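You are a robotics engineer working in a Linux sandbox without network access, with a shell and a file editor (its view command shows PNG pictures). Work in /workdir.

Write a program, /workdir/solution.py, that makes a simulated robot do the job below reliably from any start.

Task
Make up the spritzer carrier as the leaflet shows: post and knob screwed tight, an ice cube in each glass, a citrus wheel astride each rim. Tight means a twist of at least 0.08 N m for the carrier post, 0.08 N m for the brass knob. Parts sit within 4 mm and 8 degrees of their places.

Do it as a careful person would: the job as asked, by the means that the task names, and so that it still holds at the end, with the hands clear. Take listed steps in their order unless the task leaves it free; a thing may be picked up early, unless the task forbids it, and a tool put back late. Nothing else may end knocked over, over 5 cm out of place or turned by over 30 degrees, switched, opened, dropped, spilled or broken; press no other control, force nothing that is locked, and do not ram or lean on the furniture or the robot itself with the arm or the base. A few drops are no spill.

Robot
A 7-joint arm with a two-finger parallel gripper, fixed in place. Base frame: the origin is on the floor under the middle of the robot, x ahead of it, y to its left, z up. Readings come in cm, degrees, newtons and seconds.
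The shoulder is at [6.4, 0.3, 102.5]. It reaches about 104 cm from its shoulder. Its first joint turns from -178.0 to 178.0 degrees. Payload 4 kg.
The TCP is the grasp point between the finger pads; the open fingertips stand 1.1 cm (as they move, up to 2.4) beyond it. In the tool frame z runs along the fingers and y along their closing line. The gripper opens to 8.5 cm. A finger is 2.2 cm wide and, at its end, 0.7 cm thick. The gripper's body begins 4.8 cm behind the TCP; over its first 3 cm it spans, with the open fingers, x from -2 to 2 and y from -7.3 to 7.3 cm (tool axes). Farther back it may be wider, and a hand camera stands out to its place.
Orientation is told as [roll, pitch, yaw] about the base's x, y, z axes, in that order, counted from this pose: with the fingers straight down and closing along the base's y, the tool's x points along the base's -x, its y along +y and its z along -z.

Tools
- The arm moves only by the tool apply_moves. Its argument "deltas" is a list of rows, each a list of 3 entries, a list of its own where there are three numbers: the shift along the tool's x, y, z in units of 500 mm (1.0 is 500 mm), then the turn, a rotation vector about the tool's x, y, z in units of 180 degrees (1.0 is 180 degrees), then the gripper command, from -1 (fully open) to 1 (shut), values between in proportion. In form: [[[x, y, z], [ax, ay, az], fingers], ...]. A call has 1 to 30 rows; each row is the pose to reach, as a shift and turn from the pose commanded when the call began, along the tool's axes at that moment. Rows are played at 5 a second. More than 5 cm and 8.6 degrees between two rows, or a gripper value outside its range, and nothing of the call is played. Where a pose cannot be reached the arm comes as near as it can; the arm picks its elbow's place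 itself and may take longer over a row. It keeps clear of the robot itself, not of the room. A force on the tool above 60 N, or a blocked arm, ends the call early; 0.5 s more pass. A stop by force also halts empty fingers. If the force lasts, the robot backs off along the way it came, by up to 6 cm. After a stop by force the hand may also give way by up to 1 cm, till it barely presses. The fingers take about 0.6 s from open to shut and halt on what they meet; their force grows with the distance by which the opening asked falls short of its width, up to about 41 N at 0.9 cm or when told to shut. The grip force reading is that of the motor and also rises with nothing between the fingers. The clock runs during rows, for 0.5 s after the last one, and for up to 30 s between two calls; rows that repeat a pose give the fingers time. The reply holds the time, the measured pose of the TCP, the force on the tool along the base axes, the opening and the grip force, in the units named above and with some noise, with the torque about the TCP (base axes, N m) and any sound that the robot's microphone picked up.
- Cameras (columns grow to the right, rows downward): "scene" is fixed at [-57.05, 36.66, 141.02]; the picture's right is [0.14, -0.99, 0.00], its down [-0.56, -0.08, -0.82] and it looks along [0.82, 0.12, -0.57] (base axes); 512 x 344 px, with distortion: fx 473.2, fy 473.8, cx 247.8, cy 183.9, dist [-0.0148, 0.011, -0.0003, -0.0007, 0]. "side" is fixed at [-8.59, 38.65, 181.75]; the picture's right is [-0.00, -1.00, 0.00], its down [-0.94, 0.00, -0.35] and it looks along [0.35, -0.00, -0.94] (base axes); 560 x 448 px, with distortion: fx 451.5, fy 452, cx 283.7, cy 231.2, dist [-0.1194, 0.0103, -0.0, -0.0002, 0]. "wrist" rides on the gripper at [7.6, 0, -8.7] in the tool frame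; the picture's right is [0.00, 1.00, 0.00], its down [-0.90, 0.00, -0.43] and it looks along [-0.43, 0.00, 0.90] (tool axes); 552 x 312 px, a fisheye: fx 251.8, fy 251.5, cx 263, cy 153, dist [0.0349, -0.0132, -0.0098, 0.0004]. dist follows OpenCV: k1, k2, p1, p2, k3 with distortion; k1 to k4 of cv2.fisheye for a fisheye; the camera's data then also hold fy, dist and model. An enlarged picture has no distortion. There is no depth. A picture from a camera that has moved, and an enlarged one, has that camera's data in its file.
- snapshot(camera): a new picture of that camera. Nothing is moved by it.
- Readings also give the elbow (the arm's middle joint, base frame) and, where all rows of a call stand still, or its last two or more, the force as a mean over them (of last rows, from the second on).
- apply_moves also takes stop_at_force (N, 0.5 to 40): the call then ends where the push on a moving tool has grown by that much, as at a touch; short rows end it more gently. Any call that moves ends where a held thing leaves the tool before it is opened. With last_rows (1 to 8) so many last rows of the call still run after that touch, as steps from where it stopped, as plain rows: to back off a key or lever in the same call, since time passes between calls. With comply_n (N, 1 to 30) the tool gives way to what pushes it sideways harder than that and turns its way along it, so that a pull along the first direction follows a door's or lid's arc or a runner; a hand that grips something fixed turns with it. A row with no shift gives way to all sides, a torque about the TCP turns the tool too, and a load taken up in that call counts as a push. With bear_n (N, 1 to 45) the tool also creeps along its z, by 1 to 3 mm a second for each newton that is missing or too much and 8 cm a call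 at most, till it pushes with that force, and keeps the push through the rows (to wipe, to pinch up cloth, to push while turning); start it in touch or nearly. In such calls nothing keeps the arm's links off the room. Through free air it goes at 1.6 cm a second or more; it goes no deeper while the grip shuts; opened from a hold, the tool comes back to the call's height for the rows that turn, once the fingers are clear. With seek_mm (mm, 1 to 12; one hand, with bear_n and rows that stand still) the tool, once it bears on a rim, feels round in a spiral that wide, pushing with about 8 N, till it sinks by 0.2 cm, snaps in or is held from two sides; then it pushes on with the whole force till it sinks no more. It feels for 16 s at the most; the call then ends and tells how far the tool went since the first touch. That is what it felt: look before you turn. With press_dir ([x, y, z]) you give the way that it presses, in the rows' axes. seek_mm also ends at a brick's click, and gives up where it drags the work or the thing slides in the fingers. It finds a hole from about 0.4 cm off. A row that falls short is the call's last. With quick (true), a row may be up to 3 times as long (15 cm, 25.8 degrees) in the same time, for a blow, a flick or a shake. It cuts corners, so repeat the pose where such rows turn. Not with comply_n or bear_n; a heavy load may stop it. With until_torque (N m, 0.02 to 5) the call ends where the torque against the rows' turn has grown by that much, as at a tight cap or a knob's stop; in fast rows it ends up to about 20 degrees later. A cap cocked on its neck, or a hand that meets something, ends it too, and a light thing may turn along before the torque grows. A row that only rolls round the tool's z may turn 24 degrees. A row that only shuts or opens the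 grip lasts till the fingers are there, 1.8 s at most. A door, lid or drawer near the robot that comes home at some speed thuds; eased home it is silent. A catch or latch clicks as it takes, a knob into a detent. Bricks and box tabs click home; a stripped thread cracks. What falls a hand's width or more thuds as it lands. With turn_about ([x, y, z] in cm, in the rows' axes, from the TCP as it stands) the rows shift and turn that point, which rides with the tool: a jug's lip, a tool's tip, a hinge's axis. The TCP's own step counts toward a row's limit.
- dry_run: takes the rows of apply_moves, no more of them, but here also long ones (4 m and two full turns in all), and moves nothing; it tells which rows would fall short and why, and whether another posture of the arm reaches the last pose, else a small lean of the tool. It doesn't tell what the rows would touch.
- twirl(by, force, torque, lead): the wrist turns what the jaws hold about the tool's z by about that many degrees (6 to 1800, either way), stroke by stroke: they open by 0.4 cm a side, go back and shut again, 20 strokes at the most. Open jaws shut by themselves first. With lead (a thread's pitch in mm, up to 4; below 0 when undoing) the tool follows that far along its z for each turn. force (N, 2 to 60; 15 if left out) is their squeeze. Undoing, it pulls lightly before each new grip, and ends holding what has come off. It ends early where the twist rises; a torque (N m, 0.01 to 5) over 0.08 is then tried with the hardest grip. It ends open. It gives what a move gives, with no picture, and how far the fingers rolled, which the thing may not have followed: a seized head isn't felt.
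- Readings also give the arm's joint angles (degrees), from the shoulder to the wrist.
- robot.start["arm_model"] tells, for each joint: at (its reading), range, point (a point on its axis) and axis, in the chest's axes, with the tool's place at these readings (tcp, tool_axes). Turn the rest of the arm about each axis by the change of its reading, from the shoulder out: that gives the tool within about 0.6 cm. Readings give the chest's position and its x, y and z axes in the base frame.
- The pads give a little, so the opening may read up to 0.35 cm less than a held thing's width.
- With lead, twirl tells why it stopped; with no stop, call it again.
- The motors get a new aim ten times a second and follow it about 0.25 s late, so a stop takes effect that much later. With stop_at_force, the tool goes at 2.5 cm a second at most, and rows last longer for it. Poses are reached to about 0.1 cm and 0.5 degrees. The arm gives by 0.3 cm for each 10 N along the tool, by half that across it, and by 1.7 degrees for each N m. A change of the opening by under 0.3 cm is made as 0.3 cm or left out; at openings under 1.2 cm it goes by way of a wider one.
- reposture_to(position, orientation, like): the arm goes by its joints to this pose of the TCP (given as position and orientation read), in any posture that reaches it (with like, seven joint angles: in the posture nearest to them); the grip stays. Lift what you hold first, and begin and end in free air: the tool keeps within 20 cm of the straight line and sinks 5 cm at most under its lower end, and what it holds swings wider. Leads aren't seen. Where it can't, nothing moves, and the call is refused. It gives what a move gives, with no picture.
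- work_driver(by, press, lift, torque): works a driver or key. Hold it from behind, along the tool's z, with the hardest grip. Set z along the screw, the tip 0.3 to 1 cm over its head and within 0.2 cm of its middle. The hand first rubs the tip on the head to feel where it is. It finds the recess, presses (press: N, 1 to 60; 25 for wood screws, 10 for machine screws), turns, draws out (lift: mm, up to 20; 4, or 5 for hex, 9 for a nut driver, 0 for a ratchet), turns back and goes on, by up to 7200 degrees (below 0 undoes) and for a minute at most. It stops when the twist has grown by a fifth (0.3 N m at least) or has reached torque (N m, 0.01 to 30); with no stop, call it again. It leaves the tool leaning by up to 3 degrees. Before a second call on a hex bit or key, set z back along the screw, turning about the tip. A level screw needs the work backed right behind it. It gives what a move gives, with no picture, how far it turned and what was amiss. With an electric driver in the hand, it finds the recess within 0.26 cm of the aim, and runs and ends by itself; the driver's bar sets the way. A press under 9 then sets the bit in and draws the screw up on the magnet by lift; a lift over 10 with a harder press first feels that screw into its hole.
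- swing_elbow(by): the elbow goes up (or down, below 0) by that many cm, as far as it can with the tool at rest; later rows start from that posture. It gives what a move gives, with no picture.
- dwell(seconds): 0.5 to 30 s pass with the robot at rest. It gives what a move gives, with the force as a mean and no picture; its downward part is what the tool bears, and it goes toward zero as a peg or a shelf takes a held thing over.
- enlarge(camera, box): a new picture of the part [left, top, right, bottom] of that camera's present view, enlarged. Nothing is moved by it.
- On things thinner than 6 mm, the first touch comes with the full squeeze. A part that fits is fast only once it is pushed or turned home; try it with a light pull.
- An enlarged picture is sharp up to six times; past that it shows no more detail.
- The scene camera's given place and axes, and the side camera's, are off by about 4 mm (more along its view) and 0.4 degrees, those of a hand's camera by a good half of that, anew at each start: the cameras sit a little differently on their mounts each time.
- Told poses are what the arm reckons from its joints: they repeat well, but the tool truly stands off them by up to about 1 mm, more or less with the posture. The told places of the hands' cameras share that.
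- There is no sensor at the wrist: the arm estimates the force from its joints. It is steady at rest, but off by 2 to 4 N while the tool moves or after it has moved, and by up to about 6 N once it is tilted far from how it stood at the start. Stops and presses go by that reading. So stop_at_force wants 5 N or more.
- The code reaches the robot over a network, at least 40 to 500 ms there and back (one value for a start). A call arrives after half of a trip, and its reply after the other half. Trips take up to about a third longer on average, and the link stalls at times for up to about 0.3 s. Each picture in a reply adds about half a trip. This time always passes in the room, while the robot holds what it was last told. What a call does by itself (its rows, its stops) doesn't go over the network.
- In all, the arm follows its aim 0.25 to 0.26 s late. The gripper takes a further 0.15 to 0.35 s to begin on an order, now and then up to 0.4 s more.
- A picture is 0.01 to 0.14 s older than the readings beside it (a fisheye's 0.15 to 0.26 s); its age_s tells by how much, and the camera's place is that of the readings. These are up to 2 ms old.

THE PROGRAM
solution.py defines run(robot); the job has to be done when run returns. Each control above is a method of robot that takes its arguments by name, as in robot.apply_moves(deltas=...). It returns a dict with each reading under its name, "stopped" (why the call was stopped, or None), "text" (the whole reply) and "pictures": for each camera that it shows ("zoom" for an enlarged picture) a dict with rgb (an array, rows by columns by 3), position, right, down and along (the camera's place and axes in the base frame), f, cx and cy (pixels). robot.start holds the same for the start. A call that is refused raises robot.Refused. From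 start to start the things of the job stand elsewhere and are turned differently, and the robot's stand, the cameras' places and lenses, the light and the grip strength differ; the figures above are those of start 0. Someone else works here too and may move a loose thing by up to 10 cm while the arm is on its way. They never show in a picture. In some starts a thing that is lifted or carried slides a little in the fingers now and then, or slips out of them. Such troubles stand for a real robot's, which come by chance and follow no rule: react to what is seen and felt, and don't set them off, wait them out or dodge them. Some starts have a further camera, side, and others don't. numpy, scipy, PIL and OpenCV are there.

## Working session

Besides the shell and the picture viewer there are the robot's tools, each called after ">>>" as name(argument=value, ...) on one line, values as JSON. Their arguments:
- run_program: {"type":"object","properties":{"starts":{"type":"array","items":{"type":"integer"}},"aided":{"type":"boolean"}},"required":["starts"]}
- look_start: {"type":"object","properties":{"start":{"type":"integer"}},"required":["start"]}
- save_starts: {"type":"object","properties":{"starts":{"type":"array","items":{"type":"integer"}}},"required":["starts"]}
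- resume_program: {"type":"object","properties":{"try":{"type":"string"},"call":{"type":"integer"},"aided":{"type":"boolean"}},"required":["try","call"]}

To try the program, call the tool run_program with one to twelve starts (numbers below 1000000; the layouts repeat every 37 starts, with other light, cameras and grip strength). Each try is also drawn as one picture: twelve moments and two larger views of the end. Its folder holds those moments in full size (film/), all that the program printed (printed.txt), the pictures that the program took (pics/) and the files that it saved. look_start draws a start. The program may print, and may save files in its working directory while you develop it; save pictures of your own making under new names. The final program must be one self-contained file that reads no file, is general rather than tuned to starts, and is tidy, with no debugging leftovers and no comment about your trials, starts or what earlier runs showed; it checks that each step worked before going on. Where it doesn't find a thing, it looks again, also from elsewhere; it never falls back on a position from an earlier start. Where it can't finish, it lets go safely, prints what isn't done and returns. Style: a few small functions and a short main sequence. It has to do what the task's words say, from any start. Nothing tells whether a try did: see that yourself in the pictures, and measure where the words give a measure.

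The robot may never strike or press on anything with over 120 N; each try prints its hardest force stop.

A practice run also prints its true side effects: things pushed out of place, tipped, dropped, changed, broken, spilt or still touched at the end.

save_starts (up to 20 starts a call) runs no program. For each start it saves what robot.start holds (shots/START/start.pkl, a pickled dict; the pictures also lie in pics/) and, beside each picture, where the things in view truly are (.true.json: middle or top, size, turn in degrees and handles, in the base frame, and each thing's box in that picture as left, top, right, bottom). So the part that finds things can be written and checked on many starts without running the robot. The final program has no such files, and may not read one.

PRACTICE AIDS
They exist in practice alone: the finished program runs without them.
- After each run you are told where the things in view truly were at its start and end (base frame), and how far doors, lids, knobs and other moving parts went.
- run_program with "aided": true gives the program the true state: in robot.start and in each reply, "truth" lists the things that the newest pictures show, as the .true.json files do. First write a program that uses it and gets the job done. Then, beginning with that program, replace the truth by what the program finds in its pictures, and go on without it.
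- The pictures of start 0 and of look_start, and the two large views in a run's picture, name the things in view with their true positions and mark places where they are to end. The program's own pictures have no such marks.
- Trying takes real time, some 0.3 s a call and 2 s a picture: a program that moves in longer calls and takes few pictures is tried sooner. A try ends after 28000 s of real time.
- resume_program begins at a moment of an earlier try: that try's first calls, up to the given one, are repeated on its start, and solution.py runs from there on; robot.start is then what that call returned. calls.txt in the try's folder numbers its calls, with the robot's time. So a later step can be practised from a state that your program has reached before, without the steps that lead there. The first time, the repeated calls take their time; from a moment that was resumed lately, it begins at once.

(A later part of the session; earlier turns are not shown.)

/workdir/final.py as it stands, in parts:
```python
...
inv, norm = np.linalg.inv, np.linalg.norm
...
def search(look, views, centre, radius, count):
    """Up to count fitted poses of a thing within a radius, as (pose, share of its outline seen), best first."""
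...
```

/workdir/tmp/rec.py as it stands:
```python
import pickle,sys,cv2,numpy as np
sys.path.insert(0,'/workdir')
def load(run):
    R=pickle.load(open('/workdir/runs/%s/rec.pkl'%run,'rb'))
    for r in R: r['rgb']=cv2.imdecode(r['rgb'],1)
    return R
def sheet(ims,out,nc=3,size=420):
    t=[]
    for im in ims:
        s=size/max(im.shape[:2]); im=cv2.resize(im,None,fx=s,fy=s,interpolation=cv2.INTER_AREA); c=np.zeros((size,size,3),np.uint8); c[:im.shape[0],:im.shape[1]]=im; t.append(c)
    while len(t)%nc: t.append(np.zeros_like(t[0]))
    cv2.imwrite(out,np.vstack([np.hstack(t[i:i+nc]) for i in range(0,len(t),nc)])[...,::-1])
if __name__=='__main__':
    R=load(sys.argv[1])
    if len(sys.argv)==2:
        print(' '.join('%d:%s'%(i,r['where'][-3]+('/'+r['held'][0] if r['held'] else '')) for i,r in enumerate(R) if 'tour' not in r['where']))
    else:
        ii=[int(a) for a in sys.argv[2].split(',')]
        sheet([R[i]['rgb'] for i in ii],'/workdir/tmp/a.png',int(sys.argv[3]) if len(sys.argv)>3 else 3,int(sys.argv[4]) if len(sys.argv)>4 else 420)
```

>>> run_program(starts=[194,195,196,197,198,199,200,201,202,203,204,205])

```text
start 194: the program ran to its end; ended at 891 s after 313 calls; force stops 0; side effects: none; picture: runs/083_start194/film.png
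truly, at the start (base frame, cm): spritzer carrier middle [43.9, 38.0, 76.0], turned -51.0 degrees; spritzer glass middle [17.6, 74.8, 78.2], turned 115.0 degrees; berry ice cube middle [55.3, 21.7, 75.9], turned -79.0 degrees; lime wheel middle [64.8, 34.7, 76.9], turned 44.0 degrees; spritzer glass middle [24.3, 47.9, 78.2], turned -12.0 degrees; berry ice cube middle [57.0, 16.0, 75.9], turned -75.0 degrees; lemon wheel middle [68.4, 31.0, 76.9], turned 44.0 degrees; spritzer glass middle [31.9, 66.2, 78.2], turned 154.0 degrees; berry ice cube middle [61.1, 23.5, 75.9], turned -71.0 degrees; lime wheel middle [72.1, 27.3, 76.9], turned 44.0 degrees; spritzer glass middle [14.1, 54.2, 78.2], turned -30.0 degrees; berry ice cube middle [62.8, 17.7, 75.9], turned -67.0 degrees; lemon wheel middle [75.7, 23.5, 76.9], turned 44.0 degrees; carrier post middle [38.8, 55.7, 75.4], turned 28.0 degrees; brass knob middle [5.6, 59.3, 75.6], turned -97.0 degrees; ice dish middle [59.1, 19.7, 74.6], turned -73.0 degrees
truly, at the end (base frame, cm): spritzer carrier middle [43.9, 38.0, 76.0], turned -63.0 degrees; spritzer glass middle [41.5, 30.7, 79.4], turned 82.0 degrees; berry ice cube middle [51.2, 35.7, 77.5], turned -153.0 degrees; lime wheel middle [53.8, 34.8, 83.0], turned -18.0 degrees; spritzer glass middle [46.3, 45.2, 79.4], turned -75.0 degrees; berry ice cube middle [46.3, 45.2, 77.5], turned 26.0 degrees; lemon wheel middle [47.0, 47.9, 83.0], turned 73.0 degrees; spritzer glass middle [36.6, 40.4, 79.4], turned 151.0 degrees; berry ice cube middle [41.6, 30.7, 77.5], turned -63.0 degrees; lime wheel middle [34.1, 41.1, 83.0], turned 162.0 degrees; spritzer glass middle [51.2, 35.6, 79.4], turned -93.0 degrees; berry ice cube middle [36.7, 40.4, 77.5],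 turned -63.0 degrees; lemon wheel middle [40.8, 28.1, 83.0], turned 72.0 degrees; carrier post middle [43.9, 38.0, 83.6], turned -125.0 degrees; brass knob middle [43.9, 38.0, 91.0], turned 19.0 degrees; leaflet middle [55.9, 68.9, 87.3], turned -48.0 degrees
14 done 654 s  [] c 0.13/0 c 0.08/-0 c 0.10/2 c 0.11/-1 w 0.08/0 w 0.00/0 w 0.02/0 w 0.17/0

start 195: the program ran to its end; ended at 1934 s after 1205 calls; force stops 0; side effects: none; picture: runs/083_start195/film.png
truly, at the start (base frame, cm): spritzer carrier middle [50.8, 37.3, 76.0], turned -46.0 degrees; spritzer glass middle [19.4, 58.1, 78.2], turned -54.0 degrees; berry ice cube middle [50.7, 14.2, 75.9], turned -64.0 degrees; lime wheel middle [66.1, 29.5, 76.9], turned 32.0 degrees; spritzer glass middle [22.7, 48.1, 78.2], turned -118.0 degrees; berry ice cube middle [53.9, 9.1, 75.9], turned -60.0 degrees; lemon wheel middle [68.8, 25.1, 76.9], turned 32.0 degrees; spritzer glass middle [34.4, 44.6, 78.2], turned 177.0 degrees; berry ice cube middle [55.8, 17.4, 75.9], turned -56.0 degrees; lime wheel middle [71.5, 20.6, 76.9], turned 32.0 degrees; spritzer glass middle [32.5, 58.2, 78.2], turned -149.0 degrees; berry ice cube middle [59.0, 12.3, 75.9], turned -52.0 degrees; lemon wheel middle [74.3, 16.2, 76.9], turned 32.0 degrees; carrier post middle [44.4, 59.7, 75.4], turned -44.0 degrees; brass knob middle [28.3, 39.0, 75.6], turned 49.0 degrees; ice dish middle [54.8, 13.3, 74.6], turned -58.0 degrees
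truly, at the end (base frame, cm): spritzer carrier middle [51.1, 37.5, 76.0], turned -47.0 degrees; spritzer glass middle [50.7, 29.8, 79.4], turned -102.0 degrees; berry ice cube middle [50.7, 14.2, 75.9], turned -64.0 degrees; lime wheel middle [66.1, 29.5, 76.9], turned 32.0 degrees; spritzer glass middle [60.2, 38.8, 80.1], turned -124.0 degrees; berry ice cube middle [53.9, 9.1, 75.9], turned -60.0 degrees; lemon wheel middle [68.8, 25.1, 76.9], turned 32.0 degrees; spritzer glass middle [51.4, 45.2, 79.4], turned -141.0 degrees; berry ice cube middle [55.8, 17.4, 75.9], turned -56.0 degrees; lime wheel middle [71.5, 20.6, 76.9], turned 32.0 degrees; spritzer glass middle [43.4, 38.0, 79.4], turned -14.0 degrees; berry ice cube middle [59.5, 38.4, 78.2], turned -132.0 degrees; lemon wheel middle [74.3, 16.2, 76.9], turned 32.0 degrees; carrier post middle [51.1, 37.5, 83.6], turned -176.0 degrees; brass knob middle [51.1, 37.5, 91.0], turned 94.0 degrees
5 done 1324 s  ['centre_ice', 'cube:centre_ice the arm fell short', 'cube:set_aside the arm fell short', 'glass:fill no glass was found', 'glass:fill no glass was found', 'glass:fill no glass was found', 'glass:fill no glass was found', 'glass:fill no glass was found', 'glass:fill no glass was found'] c 0.00/-0 c 0.00/-0 c 0.27/1 c 0.00/-0

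start 196: the program ran to its end; ended at 999 s after 371 calls; force stops 0; side effects: none; picture: runs/083_start196/film.png
truly, at the start (base frame, cm): spritzer carrier middle [42.2, 38.1, 76.0], turned -153.0 degrees; spritzer glass middle [28.7, 58.5, 78.2], turned 8.0 degrees; berry ice cube middle [48.4, 15.7, 75.9], turned -54.0 degrees; lime wheel middle [64.9, 35.0, 76.9], turned 16.0 degrees; spritzer glass middle [18.1, 45.4, 78.2], turned -162.0 degrees; berry ice cube middle [52.5, 11.2, 75.9], turned -50.0 degrees; lemon wheel middle [66.4, 30.0, 76.9], turned 16.0 degrees; spritzer glass middle [14.9, 70.7, 78.2], turned -146.0 degrees; berry ice cube middle [52.9, 19.7, 75.9], turned -46.0 degrees; lime wheel middle [67.8, 25.0, 76.9], turned 16.0 degrees; spritzer glass middle [8.2, 53.3, 78.2], turned -96.0 degrees; berry ice cube middle [56.9, 15.3, 75.9], turned -42.0 degrees; lemon wheel middle [69.3, 20.0, 76.9], turned 16.0 degrees; carrier post middle [41.6, 61.6, 75.4], turned 91.0 degrees; brass knob middle [35.6, 75.0, 75.6], turned -120.0 degrees; ice dish middle [52.7, 15.5, 74.6], turned -48.0 degrees
truly, at the end (base frame, cm): spritzer carrier middle [42.1, 38.1, 76.0], turned -156.0 degrees; spritzer glass middle [35.1, 40.7, 79.4], turned 125.0 degrees; berry ice cube middle [35.1, 40.9, 77.5], turned 24.0 degrees; lime wheel middle [38.4, 28.4, 83.0], turned 69.0 degrees; spritzer glass middle [44.9, 45.2, 79.4], turned -145.0 degrees; berry ice cube middle [49.3, 35.4, 77.5], turned 114.0 degrees; lemon wheel middle [32.6, 41.7, 83.0], turned 159.0 degrees; spritzer glass middle [39.5, 30.9, 79.4], turned -138.0 degrees; berry ice cube middle [39.5, 30.9, 77.5], turned 25.0 degrees; lime wheel middle [45.8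, 47.7, 83.0], turned 69.0 degrees; spritzer glass middle [49.3, 35.4, 79.4], turned -73.0 degrees; berry ice cube middle [44.8, 45.2, 77.5], turned -66.0 degrees; lemon wheel middle [51.8, 34.4, 83.0], turned -21.0 degrees; carrier post middle [42.1, 38.1, 83.6], turned 135.0 degrees; brass knob middle [42.1, 38.1, 91.0], turned -69.0 degrees; leaflet middle [64.2, 61.4, 87.3], turned -45.0 degrees
14 done 745 s  ['glass:fill the thing has slipped from the fingers'] c 0.03/-1 c 0.11/0 c 0.07/0 c 0.07/1 w 0.07/0 w 0.13/-0 w 0.05/-1 w 0.06/-0

start 197: the program ran to its end; ended at 1026 s after 371 calls; force stops 0; side effects: none; picture: runs/083_start197/film.png
truly, at the start (base frame, cm): spritzer carrier middle [27.3, 41.4, 76.0], turned 140.0 degrees; spritzer glass middle [46.4, 55.4, 78.2], turned -78.0 degrees; berry ice cube middle [40.9, 23.5, 75.9], turned -54.0 degrees; lime wheel middle [52.6, 43.9, 76.9], turned 33.0 degrees; spritzer glass middle [14.2, 55.5, 78.2], turned 149.0 degrees; berry ice cube middle [44.9, 19.0, 75.9], turned -50.0 degrees; lemon wheel middle [55.5, 39.5, 76.9], turned 33.0 degrees; spritzer glass middle [35.5, 65.6, 78.2], turned -127.0 degrees; berry ice cube middle [45.3, 27.5, 75.9], turned -46.0 degrees; lime wheel middle [58.3, 35.2, 76.9], turned 33.0 degrees; spritzer glass middle [36.2, 82.8, 78.2], turned 171.0 degrees; berry ice cube middle [49.3, 23.0, 75.9], turned -42.0 degrees; lemon wheel middle [61.2, 30.8, 76.9], turned 33.0 degrees; carrier post middle [21.8, 76.8, 75.4], turned -28.0 degrees; brass knob middle [38.6, 50.8, 75.6], turned 126.0 degrees; ice dish middle [45.1, 23.2, 74.6], turned -48.0 degrees
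truly, at the end (base frame, cm): spritzer carrier middle [27.2, 41.4, 76.0], turned 136.0 degrees; spritzer glass middle [34.9, 41.6, 79.4], turned 35.0 degrees; berry ice cube middle [27.3, 33.8, 77.5], turned -44.0 degrees; lime wheel middle [16.9, 41.3, 83.0], turned -179.0 degrees; spritzer glass middle [27.2, 49.0, 79.4], turned 104.0 degrees; berry ice cube middle [19.7, 41.3, 77.5], turned -45.0 degrees; lemon wheel middle [27.3, 31.0, 83.0], turned -89.0 degrees; spritzer glass middle [19.6, 41.2, 79.4], turned 158.0 degrees; berry ice cube middle [34.9, 41.6, 77.5], turned -134.0 degrees; lime wheel middle [37.7, 41.5, 83.0], turned 0.0 degrees; spritzer glass middle [27.4, 33.8, 79.4], turned -143.0 degrees; berry ice cube middle [27.3, 49.0, 77.5], turned -133.0 degrees; lemon wheel middle [27.1, 51.7, 83.0], turned 90.0 degrees; carrier post middle [27.2, 41.4, 83.6], turned -72.0 degrees; brass knob middle [27.2, 41.4, 91.0], turned -120.0 degrees; ice dish middle [45.1, 23.2, 74.6], turned -48.0 degrees
14 done 757 s  ['centre_ice', 'turn_ice', 'centre_ice'] c 0.06/-0 c 0.03/-0 c 0.19/1 c 0.10/1 w 0.02/0 w 0.03/0 w 0.08/-0 w 0.06/-0

start 198: the program ran to its end; ended at 1109 s after 427 calls; force stops 0; side effects: none; picture: runs/083_start198/film.png
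truly, at the start (base frame, cm): spritzer carrier middle [31.9, 43.7, 76.0], turned 118.0 degrees; spritzer glass middle [12.8, 53.1, 78.2], turned 94.0 degrees; berry ice cube middle [41.7, 21.6, 75.9], turned -48.0 degrees; lime wheel middle [51.9, 34.8, 76.9], turned 55.0 degrees; spritzer glass middle [2.2, 69.8, 78.2], turned -161.0 degrees; berry ice cube middle [46.2, 17.7, 75.9], turned -44.0 degrees; lemon wheel middle [56.2, 31.9, 76.9], turned 55.0 degrees; spritzer glass middle [41.1, 59.8, 78.2], turned 90.0 degrees; berry ice cube middle [45.7, 26.1, 75.9], turned -40.0 degrees; lime wheel middle [60.5, 28.9, 76.9], turned 55.0 degrees; spritzer glass middle [33.0, 70.4, 78.2], turned 31.0 degrees; berry ice cube middle [50.2, 22.1, 75.9], turned -36.0 degrees; lemon wheel middle [64.8, 25.9, 76.9], turned 55.0 degrees; carrier post middle [52.4, 49.2, 75.4], turned 53.0 degrees; brass knob middle [24.2, 84.2, 75.6], turned -46.0 degrees; ice dish middle [45.9, 21.9, 74.6], turned -42.0 degrees
truly, at the end (base frame, cm): spritzer carrier middle [31.9, 43.6, 76.0], turned 113.0 degrees; spritzer glass middle [34.8, 50.7, 79.4], turned -127.0 degrees; berry ice cube middle [29.2, 36.6, 77.5], turned -158.0 degrees; lime wheel middle [41.5, 39.7, 83.0], turned -22.0 degrees; spritzer glass middle [24.9, 46.5, 79.4], turned -48.0 degrees; berry ice cube middle [24.8, 46.5, 77.5], turned -67.0 degrees; lemon wheel middle [35.7, 53.2, 83.0], turned 68.0 degrees; spritzer glass middle [39.0, 40.8, 79.4], turned 142.0 degrees; berry ice cube middle [38.8, 40.8, 77.5], turned -68.0 degrees; lime wheel middle [22.3, 47.5, 83.0], turned 158.0 degrees; spritzer glass middle [29.1, 36.5, 79.4], turned 24.0 degrees; berry ice cube middle [34.8, 50.6, 77.5],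 turned -158.0 degrees; lemon wheel middle [28.0, 34.0, 83.0], turned 68.0 degrees; carrier post middle [31.9, 43.6, 83.6], turned 166.0 degrees; brass knob middle [31.9, 43.6, 91.0], turned 2.0 degrees
14 done 824 s  ['glass:sight the glass is no longer where it was', 'centre_ice', 'turn_ice', 'centre_ice'] c 0.09/0 c 0.21/-1 c 0.19/-1 c 0.12/-1 w 0.05/-0 w 0.07/0 w 0.06/0 w 0.11/0

start 199: the program ran to its end; ended at 1046 s after 347 calls; force stops 0; side effects: none; picture: runs/083_start199/film.png
truly, at the start (base frame, cm): spritzer carrier middle [43.0, 38.3, 76.0], turned -41.0 degrees; spritzer glass middle [18.8, 36.8, 78.2], turned -130.0 degrees; berry ice cube middle [48.9, 15.5, 75.9], turned -49.0 degrees; lime wheel middle [62.3, 32.8, 76.9], turned 31.0 degrees; spritzer glass middle [30.9, 27.4, 78.2], turned 97.0 degrees; berry ice cube middle [53.3, 11.4, 75.9], turned -45.0 degrees; lemon wheel middle [65.0, 28.3, 76.9], turned 31.0 degrees; spritzer glass middle [19.3, 74.1, 78.2], turned 152.0 degrees; berry ice cube middle [53.0, 19.9, 75.9], turned -41.0 degrees; lime wheel middle [67.7, 23.9, 76.9], turned 31.0 degrees; spritzer glass middle [6.2, 52.3, 78.2], turned 148.0 degrees; berry ice cube middle [57.4, 15.7, 75.9], turned -37.0 degrees; lemon wheel middle [70.4, 19.4, 76.9], turned 31.0 degrees; carrier post middle [29.4, 54.9, 75.4], turned -88.0 degrees; brass knob middle [10.3, 42.7, 75.6], turned -2.0 degrees; ice dish middle [53.2, 15.6, 74.6], turned -43.0 degrees
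truly, at the end (base frame, cm): spritzer carrier middle [43.0, 38.3, 76.0], turned -42.0 degrees; spritzer glass middle [42.6, 45.9, 79.4], turned -155.0 degrees; berry ice cube middle [43.5, 30.7, 77.5], turned -132.0 degrees; lime wheel middle [53.2, 39.0, 83.0], turned 3.0 degrees; spritzer glass middle [43.5, 30.7, 79.4], turned 56.0 degrees; berry ice cube middle [42.6, 45.9, 77.5], turned -135.0 degrees; lemon wheel middle [42.4, 48.6, 83.0], turned 93.0 degrees; spritzer glass middle [35.4, 37.9, 79.4], turned 140.0 degrees; berry ice cube middle [35.5, 37.8, 77.5], turned 49.0 degrees; lime wheel middle [32.8, 37.6, 83.0], turned -177.0 degrees; spritzer glass middle [50.6, 38.7, 79.4], turned -163.0 degrees; berry ice cube middle [50.6, 38.8, 77.5], turned -132.0 degrees; lemon wheel middle [43.6, 28.1, 83.0], turned -87.0 degrees; carrier post middle [43.0, 38.3, 83.6], turned 137.0 degrees; brass knob middle [43.0, 38.3, 91.0], turned 20.0 degrees; leaflet middle [59.5, 58.6, 87.3], turned -46.0 degrees
14 done 751 s  ['glass:line_up the thing has slipped from the fingers'] c 0.12/1 c 0.07/0 c 0.05/1 c 0.03/-4 w 0.16/-0 w 0.16/-0 w 0.15/-0 w 0.05/0

start 200: the program ran to its end; ended at 1175 s after 400 calls; force stops 0; side effects: none; picture: runs/083_start200/film.png
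truly, at the start (base frame, cm): spritzer carrier middle [42.9, 44.5, 76.0], turned -3.0 degrees; spritzer glass middle [34.8, 25.8, 78.2], turned -127.0 degrees; berry ice cube middle [52.5, 18.3, 75.9], turned -33.0 degrees; lime wheel middle [62.3, 35.5, 76.9], turned 45.0 degrees; spritzer glass middle [14.1, 48.3, 78.2], turned -150.0 degrees; berry ice cube middle [57.9, 15.6, 75.9], turned -29.0 degrees; lemon wheel middle [66.0, 31.8, 76.9], turned 45.0 degrees; spritzer glass middle [23.0, 37.1, 78.2], turned 78.0 degrees; berry ice cube middle [55.3, 23.7, 75.9], turned -25.0 degrees; lime wheel middle [69.7, 28.1, 76.9], turned 45.0 degrees; spritzer glass middle [31.9, 66.3, 78.2], turned -125.0 degrees; berry ice cube middle [60.6, 21.0, 75.9], turned -21.0 degrees; lemon wheel middle [73.3, 24.4, 76.9], turned 45.0 degrees; carrier post middle [17.4, 65.0, 75.4], turned 114.0 degrees; brass knob middle [27.5, 59.7, 75.6], turned 123.0 degrees; ice dish middle [56.6, 19.7, 74.6], turned -27.0 degrees
truly, at the end (base frame, cm): spritzer carrier middle [43.0, 44.6, 76.0], turned -9.0 degrees; spritzer glass middle [47.6, 38.5, 79.4], turned 45.0 degrees; berry ice cube middle [47.6, 38.6, 77.5], turned -99.0 degrees; lime wheel middle [51.4, 50.7, 83.0], turned 37.0 degrees; spritzer glass middle [49.2, 49.2, 79.4], turned 16.0 degrees; berry ice cube middle [38.5, 50.8, 77.5], turned -98.0 degrees; lemon wheel middle [37.0, 52.9, 83.0], turned 126.0 degrees; spritzer glass middle [38.6, 50.8, 79.4], turned 70.0 degrees; berry ice cube middle [36.9, 40.0, 77.5], turned 83.0 degrees; lime wheel middle [34.8, 38.4, 83.0], turned 37.0 degrees; spritzer glass middle [37.0, 40.1, 79.4], turned -179.0 degrees; berry ice cube middle [49.1, 49.2, 77.5],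 turned -8.0 degrees; lemon wheel middle [49.2, 36.3, 83.0], turned -54.0 degrees; carrier post middle [43.0, 44.6, 83.6], turned 162.0 degrees; brass knob middle [43.0, 44.6, 91.0], turned -155.0 degrees; leaflet middle [67.7, 56.6, 87.3], turned -45.0 degrees
14 done 831 s  ['seek', 'centre_ice', 'centre_ice', 'turn_ice', 'centre_ice'] c 0.06/2 c 0.12/0 c 0.16/0 c 0.03/0 w 0.08/0 w 0.07/-0 w 0.04/0 w 0.05/-0

start 201: the program ran to its end; ended at 1076 s after 415 calls; force stops 0; side effects: none; picture: runs/083_start201/film.png
truly, at the start (base frame, cm): spritzer carrier middle [41.1, 30.8, 76.0], turned -153.0 degrees; spritzer glass middle [14.9, 48.6, 78.2], turned 133.0 degrees; berry ice cube middle [52.7, 12.5, 75.9], turned -49.0 degrees; lime wheel middle [64.7, 25.1, 76.9], turned 64.0 degrees; spritzer glass middle [22.3, 69.8, 78.2], turned -48.0 degrees; berry ice cube middle [57.1, 8.4, 75.9], turned -45.0 degrees; lemon wheel middle [69.4, 22.8, 76.9], turned 64.0 degrees; spritzer glass middle [55.9, 43.0, 78.2], turned 151.0 degrees; berry ice cube middle [56.8, 16.9, 75.9], turned -41.0 degrees; lime wheel middle [74.1, 20.5, 76.9], turned 64.0 degrees; spritzer glass middle [29.2, 50.9, 78.2], turned -118.0 degrees; berry ice cube middle [61.2, 12.8, 75.9], turned -37.0 degrees; lemon wheel middle [78.7, 18.2, 76.9], turned 64.0 degrees; carrier post middle [42.6, 62.5, 75.4], turned 134.0 degrees; brass knob middle [44.1, 50.5, 75.6], turned 134.0 degrees
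truly, at the end (base frame, cm): spritzer carrier middle [41.0, 30.7, 76.0], turned -156.0 degrees; spritzer glass middle [43.8, 37.8, 79.4], turned 148.0 degrees; berry ice cube middle [34.2, 33.3, 77.5], turned 28.0 degrees; lime wheel middle [44.6, 40.4, 83.0], turned 70.0 degrees; spritzer glass middle [38.4, 23.6, 79.4], turned -39.0 degrees; berry ice cube middle [48.1, 28.1, 77.5], turned -66.0 degrees; lemon wheel middle [50.6, 27.0, 83.0], turned 160.0 degrees; spritzer glass middle [33.9, 33.4, 79.4], turned -98.0 degrees; berry ice cube middle [38.4, 23.7, 77.5], turned 26.0 degrees; lime wheel middle [37.4, 21.1, 83.0], turned 69.0 degrees; spritzer glass middle [48.1, 28.1, 79.4], turned -4.0 degrees; berry ice cube middle [43.8, 37.7, 77.5], turned -66.0 degrees; lemon wheel middle [31.3, 34.4, 83.0], turned -21.0 degrees; carrier post middle [41.0, 30.7, 83.6], turned -144.0 degrees; brass knob middle [41.0, 30.7, 91.0], turned -108.0 degrees; ice dish middle [56.9, 12.6, 74.6], turned -43.0 degrees
14 done 804 s  ['post:line_up the thing has slipped from the fingers', 'centre_ice', 'turn_ice', 'centre_ice'] c 0.16/-0 c 0.25/4 c 0.13/1 c 0.19/1 w 0.06/0 w 0.07/0 w 0.12/0 w 0.16/1

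start 202: the program ran to its end; ended at 1188 s after 434 calls; force stops 0; side effects: none; picture: runs/083_start202/film.png
truly, at the start (base frame, cm): spritzer carrier middle [31.0, 46.7, 76.0], turned 141.0 degrees; spritzer glass middle [16.3, 65.7, 78.2], turned 149.0 degrees; berry ice cube middle [35.8, 24.6, 75.9], turned -36.0 degrees; lime wheel middle [56.7, 38.0, 76.9], turned 23.0 degrees; spritzer glass middle [7.3, 57.8, 78.2], turned -32.0 degrees; berry ice cube middle [41.0, 21.6, 75.9], turned -32.0 degrees; lemon wheel middle [58.7, 33.3, 76.9], turned 23.0 degrees; spritzer glass middle [19.4, 57.6, 78.2], turned -45.0 degrees; berry ice cube middle [38.8, 29.8, 75.9], turned -28.0 degrees; lime wheel middle [60.8, 28.5, 76.9], turned 23.0 degrees; spritzer glass middle [-2.3, 60.5, 78.2], turned -54.0 degrees; berry ice cube middle [44.0, 26.8, 75.9], turned -24.0 degrees; lemon wheel middle [62.9, 23.7, 76.9], turned 23.0 degrees; carrier post middle [25.6, 78.3, 75.4], turned -5.0 degrees; brass knob middle [30.2, 67.5, 75.6], turned -83.0 degrees; ice dish middle [39.9, 25.7, 74.6], turned -30.0 degrees
truly, at the end (base frame, cm): spritzer carrier middle [30.9, 46.6, 76.0], turned 138.0 degrees; spritzer glass middle [23.4, 46.3, 79.4], turned 16.0 degrees; berry ice cube middle [31.4, 39.0, 77.5], turned -42.0 degrees; lime wheel middle [20.7, 46.2, 83.0], turned -178.0 degrees; spritzer glass middle [30.7, 54.3, 79.4], turned 16.0 degrees; berry ice cube middle [23.4, 46.4, 77.5], turned -134.0 degrees; lemon wheel middle [31.4, 36.4, 83.0], turned -88.0 degrees; spritzer glass middle [31.3, 39.0, 79.4], turned -13.0 degrees; berry ice cube middle [38.6, 46.9, 77.5], turned -133.0 degrees; lime wheel middle [41.3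, 47.1, 83.0], turned 3.0 degrees; spritzer glass middle [38.7, 47.0, 79.4], turned 4.0 degrees; berry ice cube middle [30.8, 54.4, 77.5], turned -132.0 degrees; lemon wheel middle [30.6, 57.0, 83.0], turned 93.0 degrees; carrier post middle [30.9, 46.6, 83.6], turned 101.0 degrees; brass knob middle [30.9, 46.6, 91.0], turned 27.0 degrees; leaflet middle [59.5, 59.7, 87.3], turned -47.0 degrees
14 done 869 s  ['post:sight the post is no longer where it was', 'centre_ice', 'centre_ice', 'turn_ice'] c 0.06/-1 c 0.09/2 c 0.05/-2 c 0.22/0 w 0.09/-0 w 0.09/-0 w 0.06/0 w 0.06/0

start 203: the program ran to its end; ended at 1054 s after 360 calls; force stops 0; side effects: none; picture: runs/083_start203/film.png
truly, at the start (base frame, cm): spritzer carrier middle [28.9, 28.6, 76.0], turned -136.0 degrees; spritzer glass middle [27.7, 53.1, 78.2], turned 164.0 degrees; berry ice cube middle [39.8, 10.0, 75.9], turned -35.0 degrees; lime wheel middle [50.6, 26.7, 76.9], turned 51.0 degrees; spritzer glass middle [6.8, 44.6, 78.2], turned -165.0 degrees; berry ice cube middle [45.0, 7.0, 75.9], turned -31.0 degrees; lemon wheel middle [54.6, 23.4, 76.9], turned 51.0 degrees; spritzer glass middle [43.1, 40.3, 78.2], turned -139.0 degrees; berry ice cube middle [42.7, 15.2, 75.9], turned -27.0 degrees; lime wheel middle [58.6, 20.1, 76.9], turned 51.0 degrees; spritzer glass middle [8.5, 64.2, 78.2], turned -6.0 degrees; berry ice cube middle [48.0, 12.3, 75.9], turned -23.0 degrees; lemon wheel middle [62.7, 16.8, 76.9], turned 51.0 degrees; carrier post middle [19.1, 48.7, 75.4], turned -46.0 degrees; brass knob middle [15.8, 39.3, 75.6], turned -83.0 degrees; leaflet middle [47.1, 60.6, 87.3], turned -45.0 degrees
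truly, at the end (base frame, cm): spritzer carrier middle [28.9, 28.7, 76.0], turned -137.0 degrees; spritzer glass middle [21.4, 28.9, 79.4], turned -63.0 degrees; berry ice cube middle [28.8, 21.0, 77.5], turned -136.0 degrees; lime wheel middle [29.2, 38.9, 83.0], turned 88.0 degrees; spritzer glass middle [29.2, 36.2, 79.4], turned -32.0 degrees; berry ice cube middle [29.1, 36.4, 77.5], turned -44.0 degrees; lemon wheel middle [39.2, 28.3, 83.0], turned -1.0 degrees; spritzer glass middle [36.6, 28.3, 79.4], turned 174.0 degrees; berry ice cube middle [21.3, 28.8, 77.5], turned -135.0 degrees; lime wheel middle [28.6, 18.3, 83.0], turned -91.0 degrees; spritzer glass middle [28.7, 21.0, 79.4], turned 39.0 degrees; berry ice cube middle [36.4, 28.2, 77.5], turned -52.0 degrees; lemon wheel middle [18.7, 28.9, 83.0], turned 178.0 degrees; carrier post middle [28.9, 28.7, 83.6], turned 145.0 degrees; brass knob middle [28.9, 28.7, 91.0], turned 51.0 degrees; ice dish middle [43.9, 11.1, 74.6], turned -29.0 degrees
14 done 793 s  ['centre_ice', 'centre_ice'] c 0.17/3 c 0.07/2 c 0.04/1 c 0.20/-5 w 0.06/-0 w 0.10/0 w 0.06/1 w 0.06/0

start 204: the program ran to its end; ended at 1106 s after 381 calls; force stops 0; side effects: none; picture: runs/083_start204/film.png
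truly, at the start (base frame, cm): spritzer carrier middle [44.0, 41.1, 76.0], turned 29.0 degrees; spritzer glass middle [36.4, 23.8, 78.2], turned 107.0 degrees; berry ice cube middle [51.3, 13.4, 75.9], turned -37.0 degrees; lime wheel middle [64.3, 26.7, 76.9], turned 54.0 degrees; spritzer glass middle [15.0, 60.1, 78.2], turned -56.0 degrees; berry ice cube middle [56.4, 10.4, 75.9], turned -33.0 degrees; lemon wheel middle [68.5, 23.7, 76.9], turned 54.0 degrees; spritzer glass middle [28.9, 51.4, 78.2], turned 86.0 degrees; berry ice cube middle [54.3, 18.6, 75.9], turned -29.0 degrees; lime wheel middle [72.7, 20.7, 76.9], turned 54.0 degrees; spritzer glass middle [22.8, 38.5, 78.2], turned -135.0 degrees; berry ice cube middle [59.5, 15.5, 75.9], turned -25.0 degrees; lemon wheel middle [76.9, 17.6, 76.9], turned 54.0 degrees; carrier post middle [44.3, 62.0, 75.4], turned -47.0 degrees; brass knob middle [32.9, 63.8, 75.6], turned -121.0 degrees; ice dish middle [55.4, 14.5, 74.6], turned -31.0 degrees
truly, at the end (base frame, cm): spritzer carrier middle [44.0, 41.0, 76.0], turned 20.0 degrees; spritzer glass middle [37.2, 44.2, 79.4], turned 127.0 degrees; berry ice cube middle [37.1, 44.1, 77.5], turned 20.0 degrees; lime wheel middle [48.4, 50.3, 83.0], turned 65.0 degrees; spritzer glass middle [40.9, 34.0, 79.4], turned -114.0 degrees; berry ice cube middle [51.2, 37.9, 77.5], turned -165.0 degrees; lemon wheel middle [53.5, 36.7, 83.0], turned -24.0 degrees; spritzer glass middle [47.3, 47.9, 79.4], turned 107.0 degrees; berry ice cube middle [40.9, 34.1, 77.5], turned 19.0 degrees; lime wheel middle [39.7, 31.6, 83.0], turned 66.0 degrees; spritzer glass middle [51.0, 37.8, 79.4], turned -115.0 degrees; berry ice cube middle [47.4, 47.9, 77.5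], turned 18.0 degrees; lemon wheel middle [34.7, 45.1, 83.0], turned 155.0 degrees; carrier post middle [44.0, 41.0, 83.6], turned 159.0 degrees; brass knob middle [44.0, 41.0, 91.0], turned -3.0 degrees; leaflet middle [63.6, 62.3, 87.3], turned -45.0 degrees
14 done 790 s  ['centre_ice', 'turn_ice', 'lime wheel:line_up the thing has slipped from the fingers'] c 0.10/-2 c 0.03/0 c 0.12/-0 c 0.26/-4 w 0.05/0 w 0.12/0 w 0.10/0 w 0.04/0

start 205: the program ran to its end; ended at 984 s after 341 calls; force stops 0; side effects: none; picture: runs/083_start205/film.png
truly, at the start (base frame, cm): spritzer carrier middle [49.8, 42.3, 76.0], turned 45.0 degrees; spritzer glass middle [30.9, 45.5, 78.2], turned -164.0 degrees; berry ice cube middle [56.4, 15.3, 75.9], turned -86.0 degrees; lime wheel middle [68.7, 28.1, 76.9], turned 44.0 degrees; spritzer glass middle [34.2, 29.1, 78.2], turned -115.0 degrees; berry ice cube middle [57.5, 9.4, 75.9], turned -82.0 degrees; lemon wheel middle [72.3, 24.4, 76.9], turned 44.0 degrees; spritzer glass middle [35.6, 53.1, 78.2], turned 44.0 degrees; berry ice cube middle [62.3, 16.3, 75.9], turned -78.0 degrees; lime wheel middle [76.0, 20.7, 76.9], turned 44.0 degrees; spritzer glass middle [25.3, 65.1, 78.2], turned 137.0 degrees; berry ice cube middle [63.4, 10.4, 75.9], turned -74.0 degrees; lemon wheel middle [79.6, 17.0, 76.9], turned 44.0 degrees; carrier post middle [39.8, 62.9, 75.4], turned -80.0 degrees; brass knob middle [22.7, 39.2, 75.6], turned -91.0 degrees; chiller cap middle [-1.4, 73.5, 75.4], turned -45.0 degrees
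truly, at the end (base frame, cm): spritzer carrier middle [49.8, 42.3, 76.0], turned 45.0 degrees; spritzer glass middle [57.5, 42.3, 79.4], turned -149.0 degrees; berry ice cube middle [49.8, 34.6, 77.5], turned 48.0 degrees; lime wheel middle [49.9, 52.6, 83.0], turned 90.0 degrees; spritzer glass middle [49.9, 49.9, 79.4], turned -70.0 degrees; berry ice cube middle [49.9, 49.9, 77.5], turned 135.0 degrees; lemon wheel middle [60.1, 42.2, 83.0], turned 0.0 degrees; spritzer glass middle [49.9, 34.7, 79.4], turned 179.0 degrees; berry ice cube middle [42.3, 42.2, 77.5], turned -46.0 degrees; lime wheel middle [49.8, 32.0, 83.0], turned -90.0 degrees; spritzer glass middle [42.2, 42.3, 79.4], turned -161.0 degrees; berry ice cube middle [57.5, 42.3, 77.5], turned -133.0 degrees; lemon wheel middle [39.4, 42.4, 83.0], turned 0.0 degrees; carrier post middle [49.8, 42.3, 83.6], turned -65.0 degrees; brass knob middle [49.8, 42.3, 91.0], turned 30.0 degrees; leaflet middle [67.8, 57.9, 87.3], turned -45.0 degrees
14 done 724 s  ['centre_ice', 'turn_ice'] c 0.08/-0 c 0.13/-0 c 0.07/3 c 0.03/3 w 0.11/0 w 0.08/0 w 0.05/0 w 0.07/0
```

```bash
cd /workdir && grep -A48 "^ centre_ice" runs/083_start195/log.txt | grep -v "pic[0-9]" | cut -c1-330 | head -50
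```

```text
 centre_ice 
  close_on glass (58.34 36.77 75.20|131.3 t0.0) cost 0.3 (6.7, 1.7, 5.8, 7.6, 15, 0, True, 0, 0)
   #168 apply_m 22  t 596.6 r394 [59.94, 34.99, 96.79] F [0.0, -0.4, -0.4] gap 8.51 0.1 q22,55,-11,34,-5,93,101 
   #169 apply_m 4  t 598.1 r394 [59.89, 34.94, 90.83] F [-1.2, 0.2, 0.8] gap 8.51 0.1 q22,56,-9,43,-6,83,103 
   -> sight 0.91 [ 58.36  36.82  79.45] 
   #171 apply_m 2  t 599.3 r398 [59.68, 35.36, 89.38] F [0.0, -0.5, 0.5] gap 7.6 0.0 q22,56,-9,45,-6,81,103 
   #172 apply_m 15 {'stop_at_force': 6} t 603.0 r400 [58.37, 36.77, 82.11] F [-0.2, -0.6, 1.1] gap 7.6 0.1 q24,60,-10,51,-5,71,104 
   #173 apply_m 5  t 605.0 r402 [58.37, 36.75, 82.14] F [-0.5, -0.7, 0.7] gap 5.79 38.3 q24,60,-10,51,-5,71,104 
  #174 apply_m 7  t 607.5 r405 [58.38, 36.78, 86.37] F [-0.2, -1.5, -1.3] gap 5.76 38.9 q24,57,-10,49,-5,76,103 
  #175 apply_m 2  t 608.5 r406 [58.38, 36.78, 86.38] F [-0.2, -1.5, -1.2] gap 5.76 38.7 q24,57,-10,49,-5,76,103 
  #176 apply_m 21  t 613.4 r414 [58.64, 36.94, 86.65] F [3.1, 1.6, 0.6] gap 5.72 36.2 q23,57,-11,50,-5,75,102 
  TROUBLE in centre_ice the arm fell short
Looking again: the arm fell short.
recover 
 #177 apply_m 7  t 615.4 r416 [58.52, 36.82, 95.42] F [-0.3, -1.5, -1.4] gap 5.72 36.6 q24,54,-11,38,-5,89,100 
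 set_aside 
  #178 apply_m 5  t 617.1 r418 [58.41, 36.85, 102.38] F [-0.5, -1.0, -0.4] gap 5.72 36.3 q25,55,-11,23,-5,103,97 
  #179 apply_m 8  t 619.3 r421 [58.4, 36.98, 87.0] F [-2.9, -0.6, 12.3] gap 5.72 36.7 q24,58,-10,47,-6,78,103 
  TROUBLE in set_aside the arm fell short
 #180 apply_m 13 {'stop_at_force': 6} t 620.6 r423 [58.63, 37.13, 86.77] F [-0.2, -0.3, -1.2] gap 5.76 38.2 q24,57,-10,48,-6,77,103 ['stopped in row 3: the force on the tool changed by as much as was asked; the commanded pose now lies on the ro']
 #181 apply_m 12 {'stop_at_force': 6} t 621.8 r424 [58.63, 37.12, 86.7] F [-1.0, -0.4, 0.1] gap 5.76 38.2 q24,57,-10,48,-6,77,103 ['stopped in row 3: the force on the tool changed by as much as was asked; the commanded pose now lies on the ro']
 #182 apply_m 5  t 623.8 r426 [58.63, 37.13, 86.7] F [-1.0, -0.3, 0.5] gap 7.6 0.0 q24,57,-10,48,-6,77,103 
 #183 apply_m 7  t 625.9 r427 [58.61, 37.14, 95.7] F [0.1, -0.6, 0.8] gap 7.6 0.1 q25,55,-10,37,-5,90,100 
 #184 apply_m 5  t 627.7 r429 [58.62, 37.13, 95.71] F [0.0, -0.5, 0.8] gap 8.47 0.1 q25,55,-10,37,-5,90,100 
survey 
 #185 apply_m 17  t 631.8 r430 [35.97, 21.81, 110.06] F [-1.2, -0.9, 0.6] gap 8.47 0.0 q40,4,5,91,0,79,1 
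 #186 repostu   t 633.0 r431 [35.93, 21.81, 110.01] F [-1.1, -0.2, 0.4] gap 8.47 0.1 q40,4,5,91,0,79,1 
 #187 apply_m 2  t 634.0 r431 [35.93, 21.81, 110.0] F [-1.1, -0.2, 0.3] gap 8.47 0.0 q40,4,5,91,0,79,1 
 #189 apply_m 7  t 636.4 r434 [45.75, 4.18, 109.98] F [-0.4, -0.3, 0.4] gap 8.47 0.0 q15,10,12,85,-2,82,2 
 #191 apply_m 7  t 638.6 r437 [67.63, 6.51, 110.05] F [0.6, -0.5, 1.2] gap 8.47 0.1 q12,28,11,62,-7,69,4 
 #193 apply_m 7  t 640.9 r440 [60.63, 29.15, 110.03] F [-0.1, -0.4, 0.6] gap 8.47 0.1 q31,28,6,62,-3,69,2 
 #195 apply_m 7  t 643.3 r442 [45.73, 47.5, 109.98] F [-1.4, -1.0, 0.3] gap 8.47 0.1 q49,28,-1,62,0,69,0 
 #197 apply_m 7  t 645.7 r445 [25.03, 59.03, 109.94] F [0.0, -0.4, 0.9] gap 8.47 0.1 q68,28,-6,62,3,69,-2 
 #199 apply_m 7  t 647.9 r448 [22.19, 36.58, 110.03] F [-0.1, -0.2, 1.6] gap 8.47 0.0 q60,10,-6,85,1,82,0 
 -> track_carrier q0.87 (51.09 37.56 74.00|132.7 t0.0)
 #201 apply_m 24  t 653.9 r454 [51.02, 35.47, 96.9] F [-0.8, -0.2, 0.2] gap 8.47 0.2 q54,47,30,52,-12,91,-123 
 #203 apply_m 14  t 657.6 r457 [53.14, 37.45, 96.9] F [0.0, -1.0, -0.2] gap 8.47 0.0 q48,37,10,69,2,65,-43 
 #205 apply_m 14  t 661.3 r460 [51.16, 39.66, 96.89] F [-0.1, -0.3, 0.9] gap 8.47 0.0 q27,39,-18,67,3,66,46 
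```

View /workdir/runs/083_start195/film.png

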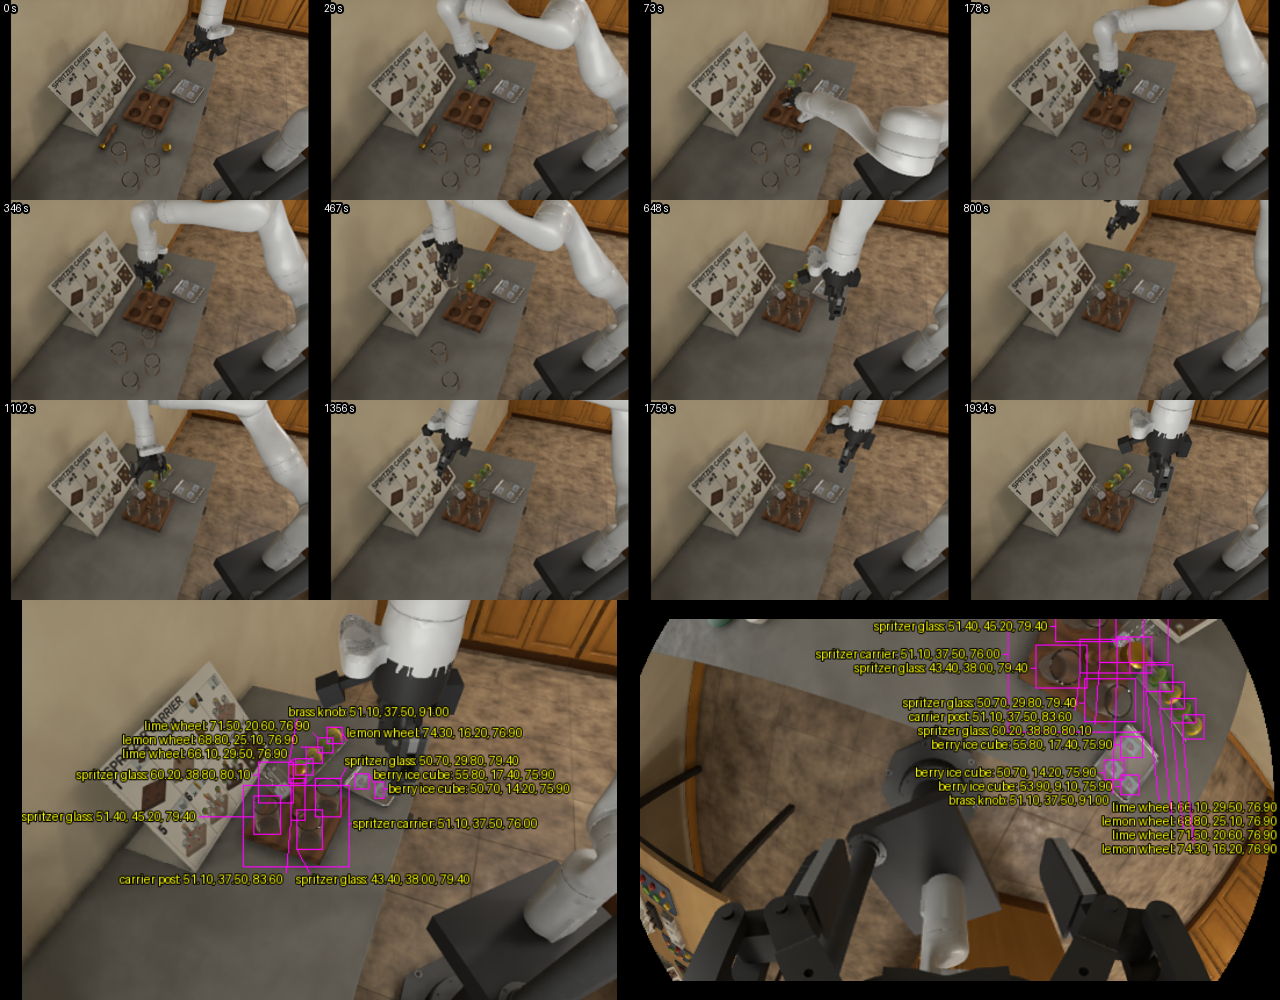

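```bash
cd /workdir && cat > tmp/sl.py <<'EOF'
import re,glob,numpy as np
for f in sorted(glob.glob('/workdir/runs/0[5-9]*/log.txt')):
    kind='';last=None
    for l in open(f):
        if m:=re.search(r'close_on (\w+)',l): kind=m.group(1); last=None
        if m:=re.search(r'measure_held (q\S*) .*vs plan \[(.*?)\]',l):
            v=np.array(m.group(2).split(),float)
            if len(v)==6 and (np.linalg.norm(v[:3])>0.7 or np.linalg.norm(v[3:])>4) and last is None: print(f.split('/')[-2],kind,m.group(1),v); last=1
        if 'TROUBLE in measure_held' in l: print(f.split('/')[-2],kind,'lost')
EOF
python3 tmp/sl.py | tail -50; grep -c "" /dev/null; grep "chiller" -r shots/*/pics/*.true.json shots/*/*.json 2>/dev/null | cut -c1-60 | head -3
```

```text
050_start84 glass q0.59,0.97,0.97,0.47 [-0.1  -0.03  0.89 -0.08  0.3  -0.1 ]
050_start86 glass q0.17,0.14,0.16,0.93 [-0.17  0.05  2.97 -0.03  1.15 -0.2 ]
050_start90 glass q0.85,0.92,0.92,0.92 [ 0.05 -0.02  0.72 -0.14 -0.33 -0.  ]
059_start120 glass q0.92,0.92,0.93,0.45 [-0.01  0.    0.81  0.1  -0.21 -0.2 ]
061_start145 glass q0.71,0.95,0.95,0.95 [ 0.02 -0.01  0.88 -0.09 -0.55  0.  ]
070_start159 glass q0.92,0.92,0.92,0.49 [ 0.02 -0.04  0.7   0.06  1.67  0.16]
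071_start161 glass q0.26,0.38,0.40,0.91 [-0.57 -0.    2.79 -0.03  0.13 -0.01]
072_start172 glass q0.51,0.97,0.97,0.97 [ 0.04 -0.03  1.13 -0.   -0.    0.1 ]
072_start178 glass q0.17,0.17,0.34,0.96 [-0.37 -0.02  2.57 -0.04  0.46 -0.1 ]
072_start178 glass q0.93,0.93,0.93,0.93 [-0.2  -0.01  1.16  0.08  0.46 -0.  ]
078_start169 glass q0.41,0.45,0.93,0.93 [-0.4   0.01  1.85  0.11 -0.03 -0.05]
079_start182 glass q0.25,0.23,0.49,0.96 [-0.12 -0.06  2.16 -0.01 -0.48 -0.2 ]
079_start188 glass q0.30,0.29,0.93,0.93 [-0.81 -0.07  2.61  0.06  0.07  0.02]
079_start193 post lost
0
shots/7/pics/000_scene.true.json:{"time_s": 0.0, "things": [
shots/7/pics/000_side.true.json:{"time_s": 0.0, "things": [{
shots/7/pics/000_wrist.true.json:{"time_s": 0.0, "things": [
```

```bash
cd /workdir && python3 tmp/rec.py 083_start195 | tr ' ' '\n' | sed -n 25,48p | tr '\n' ' '; grep -n "pic\|judge glass" runs/083_start195/log.txt | awk -F: '$1>300 && $1<345' | cut -c1-120 | tail -24
```

```text
31:look_at_held/glass 32:pictures_over 33:sight 34:put/glass 35:look_at_held/glass 36:pictures_over 37:sight 38:put/cube 39:look_at_held/cube 40:pictures_over 41:sight 49:pictures_over 50:pictures_over 51:pictures_over 52:pictures_over 123:pictures_over 124:pictures_over 125:pictures_over 126:pictures_over 197:pictures_over 198:pictures_over 199:pictures_over 200:pictures_over 271:pictures_over 302: #202 pic49 [147, 30, 378, 261]
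304: #204 pic50 [146, 30, 377, 261]
306: #206 pic51 [147, 30, 378, 260]
308: #208 pic52 [147, 30, 378, 261]
312: -> judge glass True True q0.84  off [ 0.16 -0.03 -0.03  0.    0.    0.  ] 
314: -> judge glass True True q0.84  off [-0.08  0.11 -0.04  0.    0.    0.  ] 
316: -> judge glass False False q0.31  off [ 0.33 -0.45  0.02  0.    0.    0.  ] 
318: -> judge glass True True q0.84  off [-0.01 -0.04 -0.02  0.    0.    0.  ] 
330:  #212 pic53 [249, 0, 357, 107]
332:  #214 pic54 [64, 0, 160, 96]
334:  #216 pic55 [74, 103, 171, 200]
336:  #218 pic56 [195, 65, 301, 171]
338:  #220 pic57 [332, 93, 431, 193]
340:  #222 pic58 [415, 157, 498, 241]
342:  #224 pic59 [412, 0, 504, 92]
```

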